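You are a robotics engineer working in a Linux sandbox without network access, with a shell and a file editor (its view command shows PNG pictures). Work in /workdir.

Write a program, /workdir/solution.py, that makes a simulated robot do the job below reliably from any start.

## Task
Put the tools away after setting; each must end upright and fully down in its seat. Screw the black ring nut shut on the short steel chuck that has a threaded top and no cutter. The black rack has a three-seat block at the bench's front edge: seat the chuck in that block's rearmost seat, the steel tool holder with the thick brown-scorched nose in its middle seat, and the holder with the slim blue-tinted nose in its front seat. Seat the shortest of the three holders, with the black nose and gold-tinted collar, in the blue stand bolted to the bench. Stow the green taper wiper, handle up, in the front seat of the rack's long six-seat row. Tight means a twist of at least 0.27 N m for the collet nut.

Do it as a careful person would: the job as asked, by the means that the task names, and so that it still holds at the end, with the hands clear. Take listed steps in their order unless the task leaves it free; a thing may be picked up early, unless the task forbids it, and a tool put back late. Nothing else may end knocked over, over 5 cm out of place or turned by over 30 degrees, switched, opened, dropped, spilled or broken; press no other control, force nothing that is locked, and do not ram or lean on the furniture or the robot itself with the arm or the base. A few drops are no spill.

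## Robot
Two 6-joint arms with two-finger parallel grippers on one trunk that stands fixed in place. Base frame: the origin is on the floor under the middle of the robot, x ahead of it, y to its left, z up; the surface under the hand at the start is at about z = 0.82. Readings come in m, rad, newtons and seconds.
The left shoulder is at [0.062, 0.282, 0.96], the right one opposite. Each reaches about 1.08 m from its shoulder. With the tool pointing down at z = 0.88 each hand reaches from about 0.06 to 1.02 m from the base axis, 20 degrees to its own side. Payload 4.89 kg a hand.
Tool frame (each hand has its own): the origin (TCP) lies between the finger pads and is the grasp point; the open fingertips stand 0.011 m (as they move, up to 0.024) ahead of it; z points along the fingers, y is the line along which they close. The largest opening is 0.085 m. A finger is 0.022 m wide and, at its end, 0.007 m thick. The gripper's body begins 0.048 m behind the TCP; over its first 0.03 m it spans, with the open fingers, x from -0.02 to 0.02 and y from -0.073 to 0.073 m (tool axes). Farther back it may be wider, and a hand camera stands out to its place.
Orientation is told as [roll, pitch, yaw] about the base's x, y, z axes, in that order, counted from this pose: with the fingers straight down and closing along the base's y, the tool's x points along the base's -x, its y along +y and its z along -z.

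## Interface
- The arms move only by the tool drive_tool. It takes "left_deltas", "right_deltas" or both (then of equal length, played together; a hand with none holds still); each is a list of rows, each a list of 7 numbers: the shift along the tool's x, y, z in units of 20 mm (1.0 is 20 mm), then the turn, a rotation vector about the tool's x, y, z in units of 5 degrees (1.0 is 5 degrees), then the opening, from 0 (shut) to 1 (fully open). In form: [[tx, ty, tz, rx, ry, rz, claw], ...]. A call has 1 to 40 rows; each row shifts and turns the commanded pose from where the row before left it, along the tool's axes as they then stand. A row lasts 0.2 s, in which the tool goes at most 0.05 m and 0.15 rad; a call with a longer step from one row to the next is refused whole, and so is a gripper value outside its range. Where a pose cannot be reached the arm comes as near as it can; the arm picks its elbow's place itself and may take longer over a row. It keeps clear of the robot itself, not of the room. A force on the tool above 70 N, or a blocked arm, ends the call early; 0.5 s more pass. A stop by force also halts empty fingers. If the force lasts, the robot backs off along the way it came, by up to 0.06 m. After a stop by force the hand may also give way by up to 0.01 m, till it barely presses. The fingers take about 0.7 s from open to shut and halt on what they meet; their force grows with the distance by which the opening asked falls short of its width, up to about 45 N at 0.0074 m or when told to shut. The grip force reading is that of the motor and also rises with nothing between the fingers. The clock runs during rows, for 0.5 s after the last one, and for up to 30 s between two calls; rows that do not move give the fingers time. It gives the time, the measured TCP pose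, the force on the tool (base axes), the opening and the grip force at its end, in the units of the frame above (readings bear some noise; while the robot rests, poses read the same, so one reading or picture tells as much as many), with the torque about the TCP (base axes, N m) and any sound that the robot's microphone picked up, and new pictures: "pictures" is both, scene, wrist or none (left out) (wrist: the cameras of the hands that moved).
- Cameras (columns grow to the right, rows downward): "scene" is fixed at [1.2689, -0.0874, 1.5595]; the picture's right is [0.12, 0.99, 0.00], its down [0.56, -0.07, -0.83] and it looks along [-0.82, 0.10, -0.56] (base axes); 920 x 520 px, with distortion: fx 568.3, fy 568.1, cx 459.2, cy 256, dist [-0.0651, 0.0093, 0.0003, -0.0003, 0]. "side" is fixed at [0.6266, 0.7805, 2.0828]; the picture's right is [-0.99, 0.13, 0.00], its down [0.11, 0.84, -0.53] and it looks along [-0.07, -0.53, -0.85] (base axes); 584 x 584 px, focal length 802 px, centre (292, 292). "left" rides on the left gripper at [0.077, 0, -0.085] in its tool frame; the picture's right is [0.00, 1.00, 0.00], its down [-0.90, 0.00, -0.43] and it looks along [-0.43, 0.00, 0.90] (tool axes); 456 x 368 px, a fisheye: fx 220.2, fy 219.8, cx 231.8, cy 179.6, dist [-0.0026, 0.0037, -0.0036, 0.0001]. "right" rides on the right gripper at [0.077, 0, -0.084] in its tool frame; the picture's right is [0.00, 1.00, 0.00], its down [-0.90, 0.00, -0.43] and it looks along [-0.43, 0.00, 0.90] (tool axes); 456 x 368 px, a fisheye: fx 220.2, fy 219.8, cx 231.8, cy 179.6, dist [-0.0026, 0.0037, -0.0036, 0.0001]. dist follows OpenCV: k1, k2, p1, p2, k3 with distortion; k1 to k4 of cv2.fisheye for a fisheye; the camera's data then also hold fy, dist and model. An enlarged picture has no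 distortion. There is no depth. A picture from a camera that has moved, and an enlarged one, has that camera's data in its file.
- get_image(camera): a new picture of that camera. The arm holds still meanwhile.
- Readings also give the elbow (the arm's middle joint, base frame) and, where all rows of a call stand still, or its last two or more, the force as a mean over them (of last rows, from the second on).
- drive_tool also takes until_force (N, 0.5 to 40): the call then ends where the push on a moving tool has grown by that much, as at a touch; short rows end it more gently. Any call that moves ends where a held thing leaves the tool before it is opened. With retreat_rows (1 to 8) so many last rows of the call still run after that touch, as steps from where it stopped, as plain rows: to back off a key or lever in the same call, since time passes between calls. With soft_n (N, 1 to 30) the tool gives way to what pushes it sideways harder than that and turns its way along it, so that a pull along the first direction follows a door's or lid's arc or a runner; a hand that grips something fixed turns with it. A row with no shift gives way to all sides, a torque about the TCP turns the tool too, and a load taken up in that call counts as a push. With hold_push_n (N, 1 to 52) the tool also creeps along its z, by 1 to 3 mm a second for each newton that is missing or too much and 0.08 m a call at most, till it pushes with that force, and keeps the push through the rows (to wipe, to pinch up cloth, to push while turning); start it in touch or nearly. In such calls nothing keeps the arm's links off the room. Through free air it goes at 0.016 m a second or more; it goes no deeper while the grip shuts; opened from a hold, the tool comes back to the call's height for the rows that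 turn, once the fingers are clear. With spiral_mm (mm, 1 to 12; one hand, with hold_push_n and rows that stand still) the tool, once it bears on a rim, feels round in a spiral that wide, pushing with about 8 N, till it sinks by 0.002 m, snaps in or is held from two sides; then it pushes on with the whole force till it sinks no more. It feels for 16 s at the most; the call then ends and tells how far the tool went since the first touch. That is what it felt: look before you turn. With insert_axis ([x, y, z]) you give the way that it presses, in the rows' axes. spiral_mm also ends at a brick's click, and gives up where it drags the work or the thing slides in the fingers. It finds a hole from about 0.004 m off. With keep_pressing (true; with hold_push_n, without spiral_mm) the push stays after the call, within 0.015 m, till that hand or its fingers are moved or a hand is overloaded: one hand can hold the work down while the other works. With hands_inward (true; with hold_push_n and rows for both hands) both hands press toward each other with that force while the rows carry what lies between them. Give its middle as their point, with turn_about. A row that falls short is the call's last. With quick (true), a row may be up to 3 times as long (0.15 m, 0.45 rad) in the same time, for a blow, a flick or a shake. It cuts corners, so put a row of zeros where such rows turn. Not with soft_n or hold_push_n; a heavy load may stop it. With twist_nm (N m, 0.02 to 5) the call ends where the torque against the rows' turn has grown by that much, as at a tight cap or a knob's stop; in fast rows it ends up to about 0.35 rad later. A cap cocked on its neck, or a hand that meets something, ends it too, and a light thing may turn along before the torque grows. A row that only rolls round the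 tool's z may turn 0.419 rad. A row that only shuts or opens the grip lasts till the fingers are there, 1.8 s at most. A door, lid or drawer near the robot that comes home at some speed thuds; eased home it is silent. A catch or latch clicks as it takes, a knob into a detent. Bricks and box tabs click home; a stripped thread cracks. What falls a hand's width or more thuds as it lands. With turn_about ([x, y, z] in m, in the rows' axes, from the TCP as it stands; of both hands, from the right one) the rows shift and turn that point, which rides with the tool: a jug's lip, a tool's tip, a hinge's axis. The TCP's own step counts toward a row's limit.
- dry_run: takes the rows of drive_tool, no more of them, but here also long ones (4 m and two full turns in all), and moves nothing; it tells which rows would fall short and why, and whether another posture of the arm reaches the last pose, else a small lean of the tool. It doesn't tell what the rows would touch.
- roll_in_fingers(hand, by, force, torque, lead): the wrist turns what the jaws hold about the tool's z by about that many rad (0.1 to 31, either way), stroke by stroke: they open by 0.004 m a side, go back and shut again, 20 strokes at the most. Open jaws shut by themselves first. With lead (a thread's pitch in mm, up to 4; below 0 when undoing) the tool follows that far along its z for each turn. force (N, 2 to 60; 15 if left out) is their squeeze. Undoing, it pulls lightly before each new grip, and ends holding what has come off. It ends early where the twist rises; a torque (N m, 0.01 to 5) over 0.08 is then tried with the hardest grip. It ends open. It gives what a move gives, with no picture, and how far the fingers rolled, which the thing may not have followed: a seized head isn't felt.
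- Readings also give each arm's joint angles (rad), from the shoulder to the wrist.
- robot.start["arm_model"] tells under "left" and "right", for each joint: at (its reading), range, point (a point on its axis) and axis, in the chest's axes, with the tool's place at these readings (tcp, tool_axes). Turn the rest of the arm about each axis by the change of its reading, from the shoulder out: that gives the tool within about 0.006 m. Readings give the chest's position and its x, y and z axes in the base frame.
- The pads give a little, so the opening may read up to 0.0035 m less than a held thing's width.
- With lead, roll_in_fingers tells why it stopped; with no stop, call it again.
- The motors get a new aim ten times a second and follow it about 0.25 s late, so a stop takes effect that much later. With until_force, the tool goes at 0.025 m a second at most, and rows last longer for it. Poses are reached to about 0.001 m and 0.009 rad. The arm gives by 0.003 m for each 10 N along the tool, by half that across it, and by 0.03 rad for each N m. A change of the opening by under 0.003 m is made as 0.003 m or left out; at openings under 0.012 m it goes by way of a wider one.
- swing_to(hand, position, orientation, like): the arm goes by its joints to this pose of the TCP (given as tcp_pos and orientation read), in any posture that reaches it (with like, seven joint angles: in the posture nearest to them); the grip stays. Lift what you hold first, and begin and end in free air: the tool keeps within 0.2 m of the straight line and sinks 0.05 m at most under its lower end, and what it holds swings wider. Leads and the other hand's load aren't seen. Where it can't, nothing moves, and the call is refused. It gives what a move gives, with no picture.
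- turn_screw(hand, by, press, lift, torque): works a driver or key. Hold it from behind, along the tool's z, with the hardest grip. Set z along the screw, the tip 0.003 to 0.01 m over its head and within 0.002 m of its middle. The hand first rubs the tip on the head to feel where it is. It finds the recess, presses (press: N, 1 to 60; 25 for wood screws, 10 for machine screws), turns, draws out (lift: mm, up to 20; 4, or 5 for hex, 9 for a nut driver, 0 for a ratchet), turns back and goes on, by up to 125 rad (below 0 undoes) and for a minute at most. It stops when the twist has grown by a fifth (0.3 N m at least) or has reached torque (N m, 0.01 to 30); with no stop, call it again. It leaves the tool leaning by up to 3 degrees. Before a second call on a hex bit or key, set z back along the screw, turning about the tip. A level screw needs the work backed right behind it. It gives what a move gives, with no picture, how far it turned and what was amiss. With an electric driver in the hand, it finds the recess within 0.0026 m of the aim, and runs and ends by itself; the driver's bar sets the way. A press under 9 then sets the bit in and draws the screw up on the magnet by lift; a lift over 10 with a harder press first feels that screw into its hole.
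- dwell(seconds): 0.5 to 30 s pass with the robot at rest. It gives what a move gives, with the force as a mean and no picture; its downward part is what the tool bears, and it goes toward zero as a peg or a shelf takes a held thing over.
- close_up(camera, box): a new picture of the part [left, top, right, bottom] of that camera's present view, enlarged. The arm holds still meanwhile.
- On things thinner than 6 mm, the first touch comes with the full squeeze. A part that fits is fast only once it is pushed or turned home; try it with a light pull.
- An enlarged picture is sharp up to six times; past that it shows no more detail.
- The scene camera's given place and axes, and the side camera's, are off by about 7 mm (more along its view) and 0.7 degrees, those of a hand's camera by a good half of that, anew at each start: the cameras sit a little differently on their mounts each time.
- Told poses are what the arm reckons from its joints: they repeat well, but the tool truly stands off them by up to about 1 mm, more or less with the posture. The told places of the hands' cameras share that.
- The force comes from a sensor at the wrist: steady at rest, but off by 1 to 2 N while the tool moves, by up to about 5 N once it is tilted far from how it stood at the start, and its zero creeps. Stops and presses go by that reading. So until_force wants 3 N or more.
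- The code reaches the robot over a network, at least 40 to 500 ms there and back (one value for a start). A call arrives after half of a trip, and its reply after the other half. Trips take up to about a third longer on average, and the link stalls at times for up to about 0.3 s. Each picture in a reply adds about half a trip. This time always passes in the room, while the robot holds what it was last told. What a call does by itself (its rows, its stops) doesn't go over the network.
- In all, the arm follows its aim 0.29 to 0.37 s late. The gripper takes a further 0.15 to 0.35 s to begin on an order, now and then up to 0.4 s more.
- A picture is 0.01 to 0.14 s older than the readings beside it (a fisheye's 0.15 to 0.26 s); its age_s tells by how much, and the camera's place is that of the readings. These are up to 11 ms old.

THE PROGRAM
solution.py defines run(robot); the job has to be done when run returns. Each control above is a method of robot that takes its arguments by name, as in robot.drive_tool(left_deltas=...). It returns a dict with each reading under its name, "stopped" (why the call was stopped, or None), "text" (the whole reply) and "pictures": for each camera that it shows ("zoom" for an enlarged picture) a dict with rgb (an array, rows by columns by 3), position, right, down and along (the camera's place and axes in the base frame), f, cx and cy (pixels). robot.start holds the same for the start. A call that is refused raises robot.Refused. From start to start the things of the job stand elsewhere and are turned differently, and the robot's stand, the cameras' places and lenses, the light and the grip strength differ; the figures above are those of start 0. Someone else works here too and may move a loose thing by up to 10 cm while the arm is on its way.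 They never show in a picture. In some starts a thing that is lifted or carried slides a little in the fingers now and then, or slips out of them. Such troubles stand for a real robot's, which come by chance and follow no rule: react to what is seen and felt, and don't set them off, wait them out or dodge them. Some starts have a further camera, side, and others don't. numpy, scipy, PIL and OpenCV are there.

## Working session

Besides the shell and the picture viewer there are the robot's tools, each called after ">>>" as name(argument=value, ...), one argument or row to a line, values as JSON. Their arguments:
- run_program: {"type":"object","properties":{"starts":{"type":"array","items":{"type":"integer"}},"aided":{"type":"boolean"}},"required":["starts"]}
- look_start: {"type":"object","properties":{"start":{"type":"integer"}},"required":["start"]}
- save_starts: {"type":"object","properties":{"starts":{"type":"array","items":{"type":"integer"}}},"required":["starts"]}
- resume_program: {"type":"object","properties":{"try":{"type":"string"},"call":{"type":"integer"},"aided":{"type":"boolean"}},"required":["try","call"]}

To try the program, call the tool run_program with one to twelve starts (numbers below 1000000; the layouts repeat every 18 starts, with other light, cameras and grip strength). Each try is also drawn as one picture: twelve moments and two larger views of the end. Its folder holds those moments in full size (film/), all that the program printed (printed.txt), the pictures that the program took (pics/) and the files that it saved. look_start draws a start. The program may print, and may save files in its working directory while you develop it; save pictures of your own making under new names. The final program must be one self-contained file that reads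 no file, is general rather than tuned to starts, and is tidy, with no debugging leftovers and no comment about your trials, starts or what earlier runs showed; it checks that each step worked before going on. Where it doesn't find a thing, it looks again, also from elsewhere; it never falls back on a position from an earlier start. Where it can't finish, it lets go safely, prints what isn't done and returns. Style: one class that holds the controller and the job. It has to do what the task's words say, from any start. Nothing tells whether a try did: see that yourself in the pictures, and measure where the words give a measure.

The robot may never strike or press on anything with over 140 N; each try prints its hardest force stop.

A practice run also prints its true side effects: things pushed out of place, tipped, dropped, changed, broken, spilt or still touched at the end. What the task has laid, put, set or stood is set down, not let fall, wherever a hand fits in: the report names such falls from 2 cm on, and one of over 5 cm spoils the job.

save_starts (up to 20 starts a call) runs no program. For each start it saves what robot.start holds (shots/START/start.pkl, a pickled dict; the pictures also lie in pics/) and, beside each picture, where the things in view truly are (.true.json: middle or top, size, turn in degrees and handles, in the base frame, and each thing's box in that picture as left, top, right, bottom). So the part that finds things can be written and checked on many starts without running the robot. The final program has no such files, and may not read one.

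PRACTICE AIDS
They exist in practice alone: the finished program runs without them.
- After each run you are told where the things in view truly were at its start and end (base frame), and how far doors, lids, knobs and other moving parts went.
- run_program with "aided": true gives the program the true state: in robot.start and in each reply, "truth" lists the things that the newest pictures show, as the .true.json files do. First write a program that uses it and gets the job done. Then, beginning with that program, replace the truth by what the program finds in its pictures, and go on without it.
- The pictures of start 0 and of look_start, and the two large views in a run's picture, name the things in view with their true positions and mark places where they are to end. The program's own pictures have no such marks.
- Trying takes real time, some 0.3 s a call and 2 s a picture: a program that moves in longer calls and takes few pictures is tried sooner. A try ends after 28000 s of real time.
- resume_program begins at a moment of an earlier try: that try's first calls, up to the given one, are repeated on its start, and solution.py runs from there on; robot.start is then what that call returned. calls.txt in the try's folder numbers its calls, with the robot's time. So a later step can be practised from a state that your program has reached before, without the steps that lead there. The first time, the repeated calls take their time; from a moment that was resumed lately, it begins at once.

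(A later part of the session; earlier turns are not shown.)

```bash
cd /workdir; cat src/e_class.py
```

```text
# ---------------------------------------------------------------- the job

HOLDERS = ('brown', 'blue', 'black')
WORDS = {'nut': 'the collet nut', 'bare chuck': 'the chuck', 'chuck': 'the chuck', 'brown': 'the brown-nosed holder',
         'blue': 'the blue-nosed holder', 'black': 'the black-nosed holder', 'wiper': 'the taper wiper'}
# Where a thing is gripped: height over its foot (m), and the leans of the tool (degrees) that clear its top.
GRIPS = {'nut': (0.022, [0]), 'chuck': (0.090, [0, 15, 30]), 'brown': (0.100, [45]), 'blue': (0.117, [45]),
         'black': (0.084, [45]), 'wiper': (0.092, [0, 15, 30, 45])}
PARKED = {'left': tool_pose([0.40, 0.52, 1.33], 0), 'right': tool_pose([0.35, -0.45, 1.25], 0)}
SEAT_DEPTH = 0.031
STAND_TOP = BENCH + 0.044
NUT_ON_THREAD, NUT_SHUT = 0.086, 0.083      # the nut's foot over the chuck's, before and after screwing
TIGHT = 0.45                                # N m, well over the 0.27 asked for
FREE, CARRY, CREEP = (0.042, 0.14), (0.022, 0.08), (0.004, 0.03)        # metres and radians a row
FOUND = 0.2
TRIES = 6


class ToolStower:
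    """Drives the robot and does the job. A step that fails raises RuntimeError and is tried again from a new look."""

    def __init__(self, robot):
        self.robot = robot
        self.state = robot.start
        self.arms = {hand: arm_of(self.state['arm_model'][hand], self.state['chest position']) for hand in HANDS}
        self.hand = 'right'             # the hand at work; the other one is parked
        self.claw = dict.fromkeys(HANDS, 1.)
        self.mount = dict.fromkeys(HANDS, np.zeros(6))
        self.held = None                # the gripped thing, with its place in the tool frame
        self.things = {}                # name -> place of the things that are not in the hand
        self.seats = {}                 # name -> middle of the rim of the seat that it belongs in
        self.stowed = set()
        self.front = None               # the rack's front seat, from which the work area is measured out
        self.cells = self.heights = np.zeros(0)
        self.fixtures = np.zeros((1, 3))
        self.obstacles = cKDTree(self.fixtures)

    # ------------------------------------------------------------ readings

    @property
    def arm(self):
        return self.arms[self.hand]

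    @property
    def pose(self):
        return self.unwound(np.r_[self.state[self.hand + '_tcp_pos'], self.state[self.hand + '_orientation']])

    @property
    def gap(self):
        return self.state[self.hand + '_finger_gap']

    @property
    def lift_force(self):
        return self.state[self.hand + '_contact_force'][2]

    @property
    def twist(self):
        return self.state[self.hand + '_wrist_torque'][2]

    def unwound(self, pose):
        """The pose with its yaw counted the way round that the wrist can turn."""
        azimuth = posture(self.arm, pose[None])[0][0]
        return np.r_[pose[:5], azimuth + wrap(pose[5] - azimuth)]

    def held_place(self, pose=None):
        pose = self.pose if pose is None else pose
        axes = tool_axes(pose)
        return pose[:3] + axes @ self.held.foot, axes @ self.held.axis

    def note_held(self, thing):
        axes = tool_axes(self.pose)
        self.held = SimpleNamespace(name=thing.name, foot=(thing.foot - self.pose[:3]) @ axes, axis=thing.axis @ axes)

    def pose_holding(self, foot, turn=0.):
        """The pose that holds the gripped thing upright at this foot point, turned about the vertical."""
        axes = Rotation.from_rotvec([turn * UP, -lean_of(self.held_place()[1])]).as_matrix()
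        axes = axes[0] @ axes[1] @ tool_axes(self.pose)
        return pose_of(foot - axes @ self.held.foot, axes)

    # ------------------------------------------------------------ keeping clear

    def map_obstacles(self):
        """Gathers the rack, the clutter on the bench and the job's things into one cloud of points."""
        levels = np.arange(0.005, 0.4, 0.01)
        heights = cv2.erode(self.heights, np.ones((3, 3))).ravel()
        clutter = (self.cells.reshape(-1, 1, 3) + levels[:, None] * UP)[levels < heights[:, None]]
        things = [skin(thing.name, thing.foot, thing.axis) for thing in self.things.values()]
        self.obstacles = cKDTree(np.vstack([self.fixtures, clutter, *things]))

    def room(self, poses, gap=None, hand=None, loaded=True):
        """For each pose: how far (m, up to 0.04) each part of arm, hand and load stays from all that is known."""
        spheres = hand_spheres(self.claw[self.hand] * MAX_GAP if gap is None else gap)
        if self.held and loaded:
            load = skin(self.held.name, self.held.foot, self.held.axis)[::5]
            spheres = np.vstack([hand_spheres(self.gap), np.c_[load, np.zeros(len(load))]])
        _, spare, links = posture(self.arms[hand or self.hand], poses)
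        centres = np.hstack([poses[:, None, :3] + spheres[:, :3] @ tool_axes(poses).transpose(0, 2, 1), links[..., :3]])
        distance = np.minimum(self.obstacles.query(centres, distance_upper_bound=0.11)[0], centres[..., 2] - BENCH + 0.004)
        room = np.minimum(distance - np.r_[spheres[:, 3], links[0, :, 3]], 0.04)
        return np.where(spare[:, None] < 0, -1, room), spare

    def awkwardness(self, poses, gap=None, hand=None, loaded=False):
        """A cost for each pose that grows near obstacles and near the arm's limits; infinite if it can't be taken."""
        room, spare = self.room(poses, gap, hand, loaded)
        tight = ramp(room, 0.03, 0) ** 3
        cost = 4 * tight.max(1) + 0.1 * tight.sum(1) + 2 * ramp(spare, 0.05, 0) + ramp(spare, 0.2, 0)
        return np.where(room.min(1) < 0.001, np.inf, cost)

    def route(self, goal):
        """The corners of the shortest of some simple ways to the goal that keeps clear."""
        start = self.pose
        ways = [[start, goal]]
        for rise, pull in product((0, 0.02, 0.05, 0.08, 0.12, 0.16, 0.22, 0.3), (0, 0.06, 0.15)):
            top = max(start[2], goal[2]) + rise
            above = [shifted(np.r_[end[:2], top, end[3:]], pull * unit((self.arm.base - end[:3]) * [1, 1, 0]))
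                     for end in (start, goal)]
            ways += [[start, *above, goal], [start, above[0], goal], [start, above[1], goal]]
        best, least = None, np.inf
        for way in sorted(ways, key=lambda way: np.linalg.norm(np.diff(way, axis=0)[:, :3], axis=1).sum()):
            poses = np.vstack([start] + [between(a, b, 0.015, 0.15) for a, b in zip(way, way[1:])])
            room = self.room(poses)[0].min(1)
            wanted = np.minimum.reduce([np.full(len(poses), 0.025)] + [
                room[end] + 0.1 * np.linalg.norm(poses[:, :3] - poses[end, :3], axis=1) - 0.002 for end in (0, -1)])
            lack = (wanted - room).max()
            if lack <= 0:
                return way[1:]
            if lack < least and room[1:].min() > min(room[0], 0.003) - 0.002:
                best, least = way[1:], lack
        if best is None:
            raise RuntimeError('no clear way for the arm')
        return best

    # ------------------------------------------------------------ moving

    def drive(self, rows, **options):
        """Plays rows with the working hand; tells whether they were stopped."""
        for first in range(0, len(rows), 40):
            self.state = self.robot.drive_tool(**{self.hand + '_deltas': rows[first:first + 40]}, **options)
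            if self.state['stopped']:
                break
        if self.held and self.gap < width_at(self.held.name, -self.held.foot @ self.held.axis) - 0.009:
            raise RuntimeError(WORDS[self.held.name] + ' slipped in the fingers')
        return bool(self.state['stopped'])

    def still(self, count=1):
        return [[0., 0., 0., 0., 0., 0., self.claw[self.hand]]] * count

    def move(self, *corners, pace=None):
        """Goes straight from corner to corner, easing in and out of each leg."""
        pace = pace or (CARRY if self.held else FREE)
        corners = [self.pose] + [self.unwound(corner) for corner in corners]
        calls = [[]]
        for a, b in zip(corners, corners[1:]):
            rows = rows_of(np.vstack([a, between(a, b, *pace, ease=True)]), self.claw[self.hand])
            if len(calls[-1]) + len(rows) > 39:
                calls.append([])
            calls[-1] += rows
        calls[-1] += self.still()
        for rows in calls:
            if self.drive(rows):
                raise RuntimeError('a move was stopped: ' + self.state['stopped'])
        if np.linalg.norm((self.pose - corners[-1]) * [1, 1, 1, 0.2, 0.2, 0.2]) > 0.03:
            raise RuntimeError('the arm fell short of a pose')

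    def settle(self, goal):
        """Goes straight to a pose and takes up what error is left."""
        goal = self.unwound(goal)
        for _ in range(3):
            if np.linalg.norm((self.pose - goal) * [1, 1, 1, 0.1, 0.1, 0.05]) > 0.0009:
                self.move(goal)

    def travel(self, goal):
        self.move(*self.route(self.unwound(goal)))

    def feel(self, goal, force, pace=CREEP):
        """Creeps straight toward a pose; tells whether a touch ended the move."""
        poses = np.vstack([self.pose, between(self.pose, self.unwound(goal), *pace)])
        return self.drive(rows_of(poses, self.claw[self.hand]), until_force=force)

    def set_gap(self, gap):
        self.claw[self.hand] = float(min(gap / MAX_GAP, 1))
        if gap > 0:
            self.held = None
        self.drive(self.still())

    def take_hand(self, hand):
        if hand != self.hand:
            self.park()
            self.hand = hand

    def park(self):
        if np.linalg.norm(self.pose[:3] - PARKED[self.hand][:3]) > 0.02:
            self.travel(PARKED[self.hand])

    # ------------------------------------------------------------ looking

    def look(self):
        picture = self.robot.get_image(camera=self.hand)['pictures'][self.hand]
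        view = make_view(picture, self.pose, self.gap, self.mount[self.hand])
        if self.front is not None:
            read_colours(view, self.area(0.01, (-0.06, -0.8), (0.4, -0.1)))
        return view

    def area(self, step, low=(-0.1, -0.95), high=(0.6, -0.03)):
        """Points on the bench beside the rack."""
        return grid(self.front[:2] + low, self.front[:2] + high, step, BENCH).reshape(-1, 3)

    def look_from(self, pose):
        """A view from this pose, or from the nearest that the arm can take; none if there is no such."""
        inward = unit((self.arm.base - pose[:3]) * [1, 1, 0])
        poses = np.array([shifted(pose, pull * inward + rise * UP)
                          for rise in (0, 0.05, 0.1) for pull in (0, 0.02, 0.04, 0.07, 0.1, 0.14, 0.18, 0.23, -0.06)])
        room, spare = self.room(poses)
        good = (room.min(1) > 0.025) & (spare > 0.02)
        if not good.any():
            return []
        self.travel(poses[good.argmax()])
        return [self.look()]

    def aimed(self, target, distance, turn, tilt):
        """The pose whose camera sees the target over the fingers; the turn is counted from the arm's direction."""
        out = target - self.arm.base
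        yaw = np.arctan2(out[1], out[0]) + turn * DEG
        axes = tool_axes(tool_pose(target, yaw, tilt * DEG))
        return tool_pose(target - axes @ (LENS + distance * unit(np.array([-0.2, 0, 1]))), yaw, tilt * DEG)

    def look_around(self, target, count=2, distance=0.3):
        """Views of a point from different sides."""
        poses = np.array([self.unwound(self.aimed(target, distance, turn, tilt))
                          for turn in range(-150, 151, 25) for tilt in (5, 20, 35)])
        eyes = poses[:, :3] + tool_axes(poses) @ LENS
        sight = self.obstacles.query(target + np.linspace(0.3, 0.9, 16)[:, None, None] * (eyes - target))[0].min(0)
        cost = self.awkwardness(poses) + 3 * ramp(sight, 0.035, 0.01) + np.abs(poses[:, 4] + 20 * DEG)
        views = []
        while len(views) < count and np.isfinite(cost).any():
            best = np.argmin(cost + 0.3 * np.abs(poses[:, 5] - self.pose[5]))
            self.travel(poses[best])
            views.append(self.look())
            cost = cost + 6 * ramp(np.linalg.norm(eyes - eyes[best], axis=1), 0.2, 0.05)
        self.carve(views)
        return views

    def overview(self, far=False):
        """Views of the whole work area, or of its far part."""
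        self.take_hand('right')
        self.set_gap(MAX_GAP)
        stations = ([(0.2, -0.7, 20), (0.25, -0.42, 20), (0.22, -0.2, 25), (0.1, -0.3, 40)] if far else
                    [(0.1, -0.23, 0), (0.14, -0.43, 0), (0.12, -0.66, 0), (-0.07, -0.58, 20), (-0.07, -0.28, 20)])
        views = [view for x, y, tilt in stations
                 for view in self.look_from(tool_pose(self.front + [x, y, 0.17], 0, tilt * DEG))]
        self.carve(views)
        return views

    def carve(self, views):
        if self.heights.size and views:
            heights = carve(views, self.cells.reshape(-1, 3)).reshape(self.heights.shape)
            self.heights = np.minimum(self.heights, heights)

    def find_upright(self, views, name, feet):
        thing = search(views, name, feet, UP + 0 * feet, (0.005, 1e-4, 1e-4))
        return thing if thing and thing.score > FOUND else None

    def find_anyhow(self, views, name, points):
        """A thing that stands or lies on the bench near these points, or sits in or on a seat."""
        rims = np.array(list(self.seats.values()))
        feet = np.vstack([points, *(grid(rim - 0.02, rim + 0.02, 0.003, rim[2] - depth).reshape(-1, 3)
                                    for rim in rims for depth in (0, SEAT_DEPTH))])
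        upright = search(views, name, feet, UP + 0 * feet, (0.005, 0.002, 0.03))
        if upright and upright.score > 1.5 * FOUND and name != 'nut':
            return upright
        tilts = {'nut': (90, 180)}.get(name, (72, 81, 90, 99))
        axes = np.array([np.sin(tilt * DEG) * heading(turn * DEG) + np.cos(tilt * DEG) * UP
                         for tilt in tilts for turn in np.arange(0, 360, 6 if tilt < 180 else 360)])
        height = MARKS[name][0][1] / 1000
        rest = drop_to(name, axes)
        likely = np.zeros(len(points))
        for level in np.linspace((rest + height * axes[:, 2]).min(), (rest + height * axes[:, 2]).max(), 4):
            spots = points + level * UP
            likely = np.maximum(likely, np.mean(
                [sample(view.colours[MARKS[name][0][0]], project(view, spots)) for view in views], axis=0))
        points = points[likely > 0.3]
        feet = (points[:, None] - height * axes * [1, 1, 0] + rest[:, None] * UP).reshape(-1, 3)
        lying = search(views, name, feet, np.tile(axes, (len(points), 1)), (0.008, 0.008, 0.15))
        best = max(filter(None, (upright, lying)), key=lambda thing: thing.score, default=None)
        return best if best and best.score > FOUND else None

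    def locate(self, name, near):
        """Finds a thing from close by, starting where it was last seen and widening the search if it isn't there."""
        for far in (False, True, False, None):
            for _ in range(2):
                views = self.look_around(near)
                if len(views) < 2:
                    self.take_hand(HANDS[self.hand == 'left'])
                    views = self.look_around(near)
                around = grid(near - 0.17, near + 0.17, 0.003, BENCH).reshape(-1, 3)
                thing = self.find_anyhow(views, name, around)
                if not thing:
                    break
                self.things[name] = thing
                self.follow_others(views, name)
                middle = thing.foot + thing.axis * SHAPES[name].height / 2
                moved, near = np.linalg.norm(middle - near), middle
                if moved < 0.06:
                    return thing
            if far is not None:
                views = self.overview(far)
                self.follow_others(views, name)
                thing = self.find_anyhow(views, name, self.area(0.004))
                near = thing.foot + thing.axis * SHAPES[name].height / 2 if thing else near
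        raise RuntimeError(WORDS[name] + ' was not found')

    def follow_others(self, views, name):
        """Notes where the other loose things in these views stand now."""
        for other, thing in self.things.items():
            if other != name and thing.foot[2] < BENCH + 0.005 and thing.axis[2] > 0.9:
                feet = grid(thing.foot - 0.12, thing.foot + 0.12, 0.004, BENCH).reshape(-1, 3)
                now = self.find_upright(views, other, feet)
                if now and now.score > 1.3 * FOUND and np.linalg.norm(now.foot - thing.foot) > 0.008:
                    self.things[other] = now
        self.map_obstacles()

    def look_at_held(self):
        """Measures how the gripped thing sits in the fingers now; gives the view."""
        view = self.look()
        pose, name = self.pose, self.held.name
        closing = tool_axes(pose)[:, 1]
        foot, axis = self.held_place()
        slide, swing = (part.ravel() for part in np.meshgrid(np.arange(-0.04, 0.011, 0.001), np.arange(-20, 20.1, 0.6)))
        turns = Rotation.from_rotvec(swing[:, None] * DEG * closing)
        feet, axes = pose[:3] + turns.apply(foot - pose[:3] + slide[:, None] * axis), turns.apply(axis)
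        scores = rough_scores([view], SHAPES[name], feet, axes) - 2 * np.abs(slide) - 0.004 * np.abs(swing)
        across = np.cross(closing, axis)

        def place(x):
            turn = Rotation.from_rotvec(x[1] * closing + x[4] * across)
            return pose[:3] + turn.apply(foot - pose[:3] + x[0] * axis) + x[2] * across + x[3] * closing, turn.apply(axis)

        results = []
        for i in best_spots(feet, scores, 5, 0.003):
            x, matched, visible = fit(lambda x: [(view, SHAPES[name], *place(x))], [slide[i], swing[i] * DEG, 0, 0, 0],
                                      [0.004, 0.05, 0.001, 0.0006, 0.006], (6, 3, 2))
            results.append((matched[0] / (visible[0] + 20) - 2 * abs(x[0]) - 0.2 * abs(x[1]), *x))
        score, *x = max(results)
        if score > 0.15:
            foot, axis = place(x)
            self.note_held(SimpleNamespace(name=name, foot=foot, axis=axis))
        return view

    # ------------------------------------------------------------ learning the bench

    def find_rack(self):
        """A first idea of where the rack's front is."""
        views = [make_view(self.state['pictures'][hand], np.r_[self.state[hand + '_tcp_pos'],
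                           self.state[hand + '_orientation']], MAX_GAP, self.mount[hand]) for hand in HANDS]
        self.take_hand('left')
        for x, y in ((0.45, 0.3), (0.5, 0.15), (0.55, 0.45), (0.3, 0.3), (0.6, 0.3)):
            for view in views:
                rows = seat_rows(find_rings(view))
                if len(rows) > 1:
                    return rows[0][0]
            views = self.look_from(tool_pose([x, y, 1.32], 0))
        raise RuntimeError('the rack was not found')

    def measure_rack(self, target, stations):
        """Calibrates the working hand's camera on the rack's rings; gives the short and the long row of seats."""
        views = []
        for further in (0, 0.05, 0.1):
            for turn, tilt, distance in stations:
                views += self.look_from(self.aimed(target + [further, 0, 0], distance + further, turn, tilt))
            self.mount[self.hand], rings = calibrate(views)
            rows = seat_rows(rings)
            if len(rows) > 1 and len(rows[0]) == 3 and abs(rows[0][0][0] - rows[1][0][0]) < 0.05:
                return views, rows[0], rows[1]
        raise RuntimeError("the rack's seats were not made out")

    def survey(self):
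        """Finds the seats, the things of the job and whatever else stands on the bench."""
        front = self.find_rack()
        self.fixtures = grid(front - 0.06, front + [0.7, 0.22, 0], 0.015, RACK_TOP).reshape(-1, 3)
        self.obstacles = cKDTree(self.fixtures)
        views, block, row = self.measure_rack(front + [0.09, 0.02, 0], [
            (0, 0, 0.3), (-110, 0, 0.24), (-60, 30, 0.28), (0, 40, 0.25), (50, -20, 0.28), (120, 0, 0.24)])
        self.seats = {'chuck': block[2], 'wiper': row[0]}
        self.take_hand('right')
        more, block, _ = self.measure_rack(block[0], [
            (120, 0, 0.26), (50, 10, 0.28), (0, 30, 0.3), (0, 45, 0.25), (-60, 25, 0.26), (-110, 0, 0.26)])
        self.seats.update(blue=block[0], brown=block[1])
        self.front = block[0]
        self.fixtures = np.vstack([grid(self.front - [0.05, 0.044, 0], self.front + [0.7, 0.2, 0], 0.012, z).reshape(-1, 3)
                                   for z in np.arange(self.front[2], BENCH, -0.015)])
        self.obstacles = cKDTree(self.fixtures)
        views = [read_colours(view, self.area(0.01)) for view in views + more]

        seen = []
        for far in (False, True, False):
            seen = seen[-5:] + self.overview(far)
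            views += seen
            for name in {'bare chuck', 'nut', 'wiper', *HOLDERS} - set(self.things):
                sunk = STAND_TOP - SEAT_DEPTH - BENCH if name == 'bare chuck' else 0
                thing = self.find_upright(seen, name, self.area(0.004) + sunk * UP)
                if thing:
                    self.things[name] = thing
            if len(self.things) == 6:
                break
        if 'bare chuck' not in self.things:
            raise RuntimeError('the stand with the chuck was not found')
        stand = self.seats['black'] = np.r_[self.things['bare chuck'].foot[:2], STAND_TOP]
        plate = grid(stand - 0.056, stand + 0.056, 0.008, BENCH + 0.014).reshape(-1, 3)
        self.fixtures = np.vstack([self.fixtures, plate, skin('stand', stand, UP)])

        self.cells = grid(self.front[:2] - [0.07, 1], self.front[:2] + [0.6, -0.05], 0.01, BENCH)
        self.heights = np.full(self.cells.shape[:2], 0.4)
        self.carve(views)
        for thing in self.things.values():
            reach = {'nut': 0.05, 'bare chuck': 0.09}.get(thing.name, 0.062)
            self.heights[np.linalg.norm(self.cells[..., :2] - thing.foot[:2], axis=2) < reach] = 0
        self.map_obstacles()
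```

```bash
cd /workdir; cat src/f_job.py; cat dev/hooks.py; cat dev/build.sh
```

```text
    # ------------------------------------------------------------ taking and putting down

    def grasp_poses(self, thing, height, tilt, turns):
        """Poses that grip a thing at a height on its axis, leaning from the axis by the tilt, from various sides."""
        lean = Rotation.from_rotvec(lean_of(thing.axis)).as_matrix()
        axes = [lean @ tool_axes(tool_pose(UP, turn, tilt * DEG)) for turn in turns]
        short = 0.004 * np.sin(abs(tilt) * DEG) / np.sin(45 * DEG)
        return np.array([pose_of(thing.foot + height * thing.axis - short * a[:, 2], a) for a in axes])

    def approach_cost(self, hand, poses, gap, standoff=0.1):
        """The cost of coming to each pose along the fingers, or of leaving it that way."""
        along = np.pad(tool_axes(poses)[:, :, 2], ((0, 0), (0, 3)))
        return np.max([self.awkwardness(poses - back * along, gap, hand) for back in chain(0, standoff, 4)], axis=0)

    def placing_cost(self, hand, poses, gap):
        """The cost of lowering a thing from above to each pose and leaving it there."""
        above = self.awkwardness(poses + [0, 0, 0.06, 0, 0, 0], gap, hand)
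        return np.maximum(above, self.approach_cost(hand, poses, gap))

    def opening(self, name, height):
        return min(width_at(name, height) + 0.024, MAX_GAP)

    def plan_grasp(self, thing, goal):
        """Hand, pose and opening that take an upright thing, best also fit to put it with its foot at the goal."""
        height, tilts = GRIPS[thing.name]
        gap = self.opening(thing.name, height)
        turns = np.arange(0, 360, 10) * DEG
        there = SimpleNamespace(foot=goal, axis=UP)
        options = []
        for hand, tilt in product(HANDS, tilts):
            poses = self.grasp_poses(thing, height, tilt, turns)
            cost = self.approach_cost(hand, poses, gap) + 0.02 * tilt + 0.5 * (hand != self.hand)
            then = self.placing_cost(hand, self.grasp_poses(there, height, tilt, turns), gap).min()
            options.append((cost.min() + min(then, 100), hand, poses[cost.argmin()]))
        cost, hand, pose = min(options, key=lambda option: option[0])
        if not np.isfinite(cost):
            raise RuntimeError('no room to grip ' + WORDS[thing.name])
        return hand, pose, gap

    def recheck(self, thing, limit):
        """Looks whether a thing is still where it was; gives how far a new fit puts it from there."""
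        view = self.look()
        lying = thing.axis[2] < 0.99 or thing.foot[2] > BENCH + 0.02
        now = placed([view], thing.name, thing.foot, thing.axis,
                     (0.001, 0.001, 0.01) if lying else (0.003, 1e-4, 1e-4), (8, 4, 2))
        colours = colour_scores([view], thing.name, now.foot[None], now.axis[None])[0]
        shift = now.foot - thing.foot
        if now.edges < FOUND or np.linalg.norm(shift) > limit or colours * now.edges < 0.6 * FOUND:
            raise RuntimeError(WORDS[thing.name] + ' has moved')
        thing.foot, thing.axis = now.foot, now.axis
        return shift

    def grasp(self, thing, hand, pose, gap):
        """Comes to a thing along the fingers, looking on the way, and shuts the fingers on it."""
        self.take_hand(hand)
        self.set_gap(gap)
        self.travel(backed(pose, 0.1))
        pose = shifted(pose, self.recheck(thing, 0.007))
        self.settle(backed(pose, 0.045))
        pose = shifted(pose, self.recheck(thing, 0.004))
        if self.feel(pose, 7):
            raise RuntimeError('the hand met something on its way to ' + WORDS[thing.name])
        self.settle(pose)
        self.set_gap(0)
        axes = tool_axes(self.pose)
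        height = (self.pose[:3] - thing.foot) @ thing.axis
        if abs(self.gap - width_at(thing.name, height + 0.002)) > 0.006:
            raise RuntimeError('the fingers missed ' + WORDS[thing.name])
        thing.foot = thing.foot + axes[:, 1] * ((self.pose[:3] - thing.foot - height * thing.axis) @ axes[:, 1])
        self.note_held(self.things.pop(thing.name))
        self.map_obstacles()

    def take(self, name, goal):
        """Finds a thing, takes it and lifts it clear. Tells whether it was upright; if not, it is stood up instead."""
        thing = self.things.get(name)
        if thing and name == 'chuck' and np.linalg.norm(thing.foot - self.floor('black')) < 0.006:
            clear = SEAT_DEPTH + 0.02
        else:
            near = thing.foot + thing.axis * SHAPES[name].height / 2 if thing else self.front + [0.1, -0.4, -0.17]
            thing = self.locate(name, near)
            sunk = [rim[2] - thing.foot[2] for rim in self.seats.values() if np.linalg.norm(rim - thing.foot) < 0.04]
            clear = max(sunk, default=0) + 0.02
        if thing.axis[2] < np.cos(25 * DEG):
            self.stand_up(thing)
            return False
        self.grasp(thing, *self.plan_grasp(thing, goal))
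        self.move(shifted(self.pose, clear * UP), pace=(0.008, 0.05))
        return True

    def release(self):
        """Opens the fingers and draws them back from what they held."""
        if self.held:
            foot, axis = self.held_place()
            self.things[self.held.name] = SimpleNamespace(name=self.held.name, foot=foot, axis=axis)
        self.set_gap(max(self.gap + 0.024, 0.05))
        self.move(backed(self.pose, 0.1), pace=CARRY)
        self.map_obstacles()

    def bring_over(self, foot, hover):
        """Carries the held thing, upright, to over a foot point. Tells whether the hand can put it there."""
        turns = np.arange(-180, 180, 10) * DEG
        poses = np.array([self.unwound(self.pose_holding(foot, turn)) for turn in turns])
        cost = self.placing_cost(self.hand, poses, self.gap + 0.024) + 0.3 * np.abs(poses[:, 5] - self.pose[5])
        if not np.isfinite(cost).any():
            return False
        self.travel(shifted(poses[cost.argmin()], hover * UP))
        return True

    def set_aside(self):
        """Stands the held thing on a free spot of the bench that both hands reach."""
        spots = self.area(0.015, (0, -0.65), (0.2, -0.13))
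        room = np.min([self.obstacles.query(spots + z * UP)[0] for z in (0.02, 0.06, 0.1)], axis=0)
        foot = self.held_place()[0]
        cost = (np.linalg.norm((spots - foot)[:, :2], axis=1) + 8 * np.maximum(0.09 - room, 0)
                + 3 * np.maximum(np.linalg.norm((spots - self.arms['left'].base)[:, :2], axis=1) - 0.8, 0))
        for i in best_spots(spots, -cost, 8, 0.05):
            if room[i] > 0.045 and self.bring_over(spots[i], 0.02):
                self.look_at_held()
                self.settle(self.pose_holding(spots[i] + 0.012 * UP))
                self.feel(shifted(self.pose, -0.08 * UP), 5 if self.held.name in ('nut', 'wiper') else 12)
                return self.release()
        raise RuntimeError('no free spot for ' + WORDS[self.held.name])

    def stand_up(self, thing):
        raise RuntimeError('lying')

    def let_go(self):
        """After a mishap: puts down what is still in the fingers and draws the hand back into free air."""
        if self.held and self.gap > 0.004:
            self.feel(shifted(self.pose, -0.3 * UP), 6)
        self.release()

    # ------------------------------------------------------------ seating

    def floor(self, name):
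        return self.seats[name] - SEAT_DEPTH * UP

    def insert(self, name):
        """Lowers the held thing into its seat, and lets go only once it is all the way down."""
        rim = self.seats[name]
        shape = SHAPES['stand' if name == 'black' else 'seat']
        for attempt in range(5):
            view = self.look_at_held()
            x, matched, visible = fit(lambda x: [(view, shape, x, UP)], rim, [0.002, 0.002, 0.0005], (5, 3, 2))
            aim = x if matched[0] > 0.15 * visible[0] and np.linalg.norm(x - rim) < 0.005 else rim
            ahead = unit(tool_axes(self.pose)[:, 0] * [1, 1, 0])
            aim = aim + (0, 0, 0.003, -0.003, 0)[attempt] * ahead
            self.settle(self.pose_holding(aim + 0.01 * UP))
            self.feel(shifted(self.pose, -(SEAT_DEPTH + 0.025) * UP), 8 if name == 'wiper' else 14)
            if self.held_place()[0][2] > self.floor(name)[2] + 0.003:
                self.look_at_held()
            depth = rim[2] - self.held_place()[0][2]
            if depth > SEAT_DEPTH - 0.004:
                return self.release()
            self.move(shifted(self.pose, (depth + 0.02) * UP))
        raise RuntimeError(WORDS[name] + ' did not go down into its seat')

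    def is_seated(self, name, views):
        thing = placed(views, name, self.floor(name), UP, (0.001, 0.004, 0.02), (8, 4, 2))
        self.things[name] = thing
        colours = colour_scores(views, name, thing.foot[None], thing.axis[None])[0]
        return (thing.edges * colours > 0.6 * FOUND and np.linalg.norm(thing.foot - self.floor(name)) < 0.005
                and thing.axis[2] > np.cos(4 * DEG))

    def stow(self, name):
        if not self.take(name, self.floor(name)):
            return False
        if not self.bring_over(self.floor(name), SEAT_DEPTH + 0.022):
            self.set_aside()
            return False
        self.insert(name)
        return self.is_seated(name, [self.look()])

    # ------------------------------------------------------------ the nut

    def measure_chuck(self):
        """The chuck's foot point, from close views with the hand that will bring the nut."""
        chuck = self.things['bare chuck']
        views = self.look_around(chuck.foot + 0.08 * UP, 2, 0.19)
        chuck = placed(views, 'bare chuck', chuck.foot, UP, (0.003, 0.0005, 1e-4), (8, 4, 2))
        if chuck.edges < FOUND:
            raise RuntimeError('the chuck is not in the stand')
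        self.things['bare chuck'] = chuck
        return chuck.foot

    def sweep(self, point):
        """The widest range of yaws through which the hand can turn over a point."""
        first = self.unwound(tool_pose(point, 0))
        yaws = posture(self.arm, first[None])[0][0] + np.arange(-160, 161, 10) * DEG
        room = self.room(np.array([tool_pose(point, yaw) for yaw in yaws]), 0.064, loaded=False)[0].min(1)
        clear = room > min(0.012, room.max() - 0.002)
        runs = np.split(np.arange(len(yaws)), np.flatnonzero(~clear))
        run = max((run[clear[run]] for run in runs), key=len)
        if len(run) < 5:
            raise RuntimeError('no room to turn the nut')
        return yaws[run[-1]], yaws[run[0]]

    def turn(self, angle, step, **options):
        """Turns the shut hand clockwise about its own axis; tells whether the twist stopped it."""
        count = int(np.ceil(abs(angle) / step))
        return self.drive([[0., 0., 0., 0., 0., float(angle / count / DEG / 5), 0.]] * count, **options)

    def regrip(self, point, yaw):
        self.set_gap(0.064)
        self.move(tool_pose(point + 0.004 * UP, self.pose[5]))
        self.move(tool_pose(point + 0.004 * UP, yaw))
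        self.settle(tool_pose(point, yaw))
        self.set_gap(0)
        if abs(self.gap - 0.049) > 0.003:
            raise RuntimeError('the nut is not on the chuck')

    def start_nut(self):
        """Brings the nut over the chuck and lowers it onto the thread."""
        self.take_hand('left')
        chuck = self.measure_chuck()
        if not self.take('nut', chuck + 0.1 * UP):
            return False
        high, _ = self.sweep(chuck + 0.11 * UP)
        goal = self.pose_holding(chuck + 0.118 * UP)
        self.travel(self.pose_holding(chuck + 0.118 * UP, high - goal[5]))
        for attempt in range(4):
            self.look_at_held()
            self.settle(self.pose_holding(chuck + 0.104 * UP))
            self.feel(shifted(self.pose, -0.03 * UP), 5, (0.002, 0.03))
            if self.held_place()[0][2] - chuck[2] > NUT_ON_THREAD + 0.004:
                self.drive(self.still(2), hold_push_n=10, spiral_mm=3 + attempt)
            if self.held_place()[0][2] - chuck[2] < NUT_ON_THREAD + 0.004:
                return True
            self.move(shifted(self.pose, 0.02 * UP))
        raise RuntimeError('the nut did not go onto the thread')

    def screw_nut(self):
        """Runs the nut down, then tightens it while pressing the chuck into the stand so that it can't spin."""
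        if not self.start_nut():
            return False
        point = np.r_[self.held_place()[0][:2], self.things['bare chuck'].foot[2] + NUT_SHUT + 0.022]
        high, low = self.sweep(point)
        turned = 0.
        while turned < 8 * np.pi:
            before = self.pose[5]
            stopped = self.turn(before - low, 20 * DEG, hold_push_n=12, twist_nm=0.14)
            turned += before - self.pose[5]
            if stopped:
                break
            self.regrip(point, high)
        self.regrip(point - 0.02 * UP, high)
        rest = self.twist
        self.drive(self.still(10), hold_push_n=42)
        self.turn(60 * DEG, 1.5 * DEG, hold_push_n=42, twist_nm=TIGHT)
        twist = self.twist - rest
        self.log('turned', turned / DEG, 'twist', twist, self.state['stopped'])
        self.set_gap(0.066)
        self.move(tool_pose(point + 0.08 * UP, self.pose[5]))
        chuck = self.things.pop('bare chuck')
        self.things['chuck'] = placed([self.look()], 'chuck', chuck.foot, UP, (0.002, 0.0005, 1e-4))
        self.map_obstacles()
        return True

    def log(self, *words):
        pass

    # ------------------------------------------------------------ all of it

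    def attempt(self, step):
        """Tries a step till it has worked; gives None, or why it has not."""
        why = 'it did not come out right'
        for _ in range(TRIES):
            try:
                if step():
                    return None
            except (RuntimeError, self.robot.Refused) as mishap:
                why = str(mishap)
                self.log('MISHAP', why)
                self.let_go()
        return why

    def do_job(self):
        self.survey()
        self.attempt(self.screw_nut)
        for name in ('chuck', 'brown', 'blue', 'black', 'wiper'):
            self.take_hand('right' if name in HOLDERS else 'left')
            self.log(name, self.attempt(lambda: self.stow(name)))
        self.park()


def run(robot):
    ToolStower(robot).do_job()


import pickle, traceback, time
KIND={0.174:'brown',0.185:'blue',0.154:'black'}
NAMES={'collet nut':'nut','collet chuck':'chuck','taper wiper':'wiper','assembly stand':'stand'}
np.set_printoptions(suppress=True,linewidth=250,precision=3)
class Spy:
    def __init__(s,r,dev): s._r=r; s._d=dev; s.start=r.start; s.Refused=r.Refused; s.n=0
    def __getattr__(s,k):
        f=getattr(s._r,k)
        def g(**kw):
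            rep=f(**kw); s.n+=1; s._d.saw(k,kw,rep); return rep
        return g
class Dev(ToolStower):
    def __init__(s,robot):
        s.T={}; s.out=[]; s.f=open('log.txt','w'); s.short=[]; s.ctx=''
        super().__init__(Spy(robot,s)); s.saw('start',{},robot.start)
    def saw(s,k,kw,rep):
        for t in rep.get('truth') or []:
            n=t['name']; n=KIND.get(max(t['size']),n) if n=='tool holder' else NAMES.get(n,n)
            s.T[n]=t
        if k=='drive_tool':
            h=s.hand; rows=kw.get(h+'_deltas',[]); o={a:b for a,b in kw.items() if 'deltas' not in a}
            heard=[l for l in rep['text'].split('\n') if 'heard' in l]
            print('   #%d t%.0f'%(s.robot.n,rep['clock']),h[0],len(rows),o or '',rep[h+'_tcp_pos'],np.round(np.degrees(rep[h+'_orientation']),1),'F',rep[h+'_contact_force'],'T',rep[h+'_wrist_torque'],'gap',rep[h+'_finger_gap'],rep[h+'_grasp_force'],(rep['stopped'] or '')[:90],*heard,file=s.f,flush=True)
    def log(s,*w):
        print('#%d'%s.robot.n,*w,file=s.f,flush=True)
        if w[0] in('MISHAP','turned','UNDONE'): s.short.append('#%d '%s.robot.n+' '.join(str(round(x,2) if isinstance(x,float) else x)[:70] for x in w))
    def err(s,name,foot,axis):
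        t=s.T.get(name.replace('bare ',''))
        if not t or 'centre' not in t: return ''
        h=0.098 if 'chuck' in name else SHAPES[name].height
        return 'err %s tilt %.1f true %s'%(np.round((foot+axis*h/2-t['centre'])*1000,1),np.degrees(np.arccos(min(axis[2],1))),t['tilt'])
    def look(s):
        v=super().look()
        import inspect
        tag=inspect.stack()[1].function+'<'+inspect.stack()[2].function
        s.out.append(dict(tag=tag,n=s.robot.n,hand=s.hand,pic=dict(rgb=v.rgb,position=v.told_origin,right=v.told_axes[0],down=v.told_axes[1],along=v.told_axes[2],f=v.focal[0],fy=v.focal[1],cx=v.centre[0],cy=v.centre[1],dist=v.dist,model='fisheye'),pose=s.pose,gap=s.gap,T=dict(s.T),held=s.held and dict(vars(s.held)),things={k:dict(vars(t)) for k,t in s.things.items()}))
        s.log('look',len(s.out)-1,tag); return v
    def look_at_held(s):
        a=s.held; v=super().look_at_held(); b=s.held; s.out[-1]['held2']=dict(vars(b))
        s.log('held',b.name,'shift',np.round((b.foot-a.foot)*1000,1),'turn %.1f'%np.degrees(np.arccos(min(1,a.axis@b.axis))),s.err(b.name,*s.held_place())); return v
    def locate(s,name,near):
        t=super().locate(name,near); s.log('located',name,t.foot,t.axis,'%.2f'%t.score,s.err(name,t.foot,t.axis)); return t
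    def recheck(s,t,limit):
        d=super().recheck(t,limit); s.log('recheck',t.name,np.round(d*1000,1),s.err(t.name,t.foot,t.axis)); return d
    def measure_chuck(s):
        f=super().measure_chuck(); s.log('chuck',s.err('chuck',f,UP)); return f
    def is_seated(s,name,views):
        r=super().is_seated(name,views); t=s.things[name]; s.log('seated',name,r,'%.2f'%t.edges,np.round((t.foot-s.floor(name))*1000,1),s.err(name,t.foot,t.axis)); return r
    def survey(s):
        super().survey()
        s.log('mounts',*[np.round(m*1000,1) for m in s.mount.values()])
        for n,t in s.things.items(): s.log('survey',n,'%.2f'%t.score,t.foot,s.err(n,t.foot,t.axis))
    def dump(s):
        pickle.dump(s.out,open('views.pkl','wb'))
        pickle.dump({k:getattr(s,k) for k in('mount','seats','front','cells','heights','fixtures')},open('world.pkl','wb'))
def run(robot):
    d=Dev(robot)
    try: d.do_job()
    except Exception: print(traceback.format_exc()[-700:]); d.log(traceback.format_exc())
    finally: d.dump(); print('; '.join(d.short)[-900:])
#!/bin/bash
cd /workdir; cat src/[a-f]_*.py "$@" > solution.py; python -m py_compile solution.py && python -m pyflakes solution.py 2>/dev/null | head
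```

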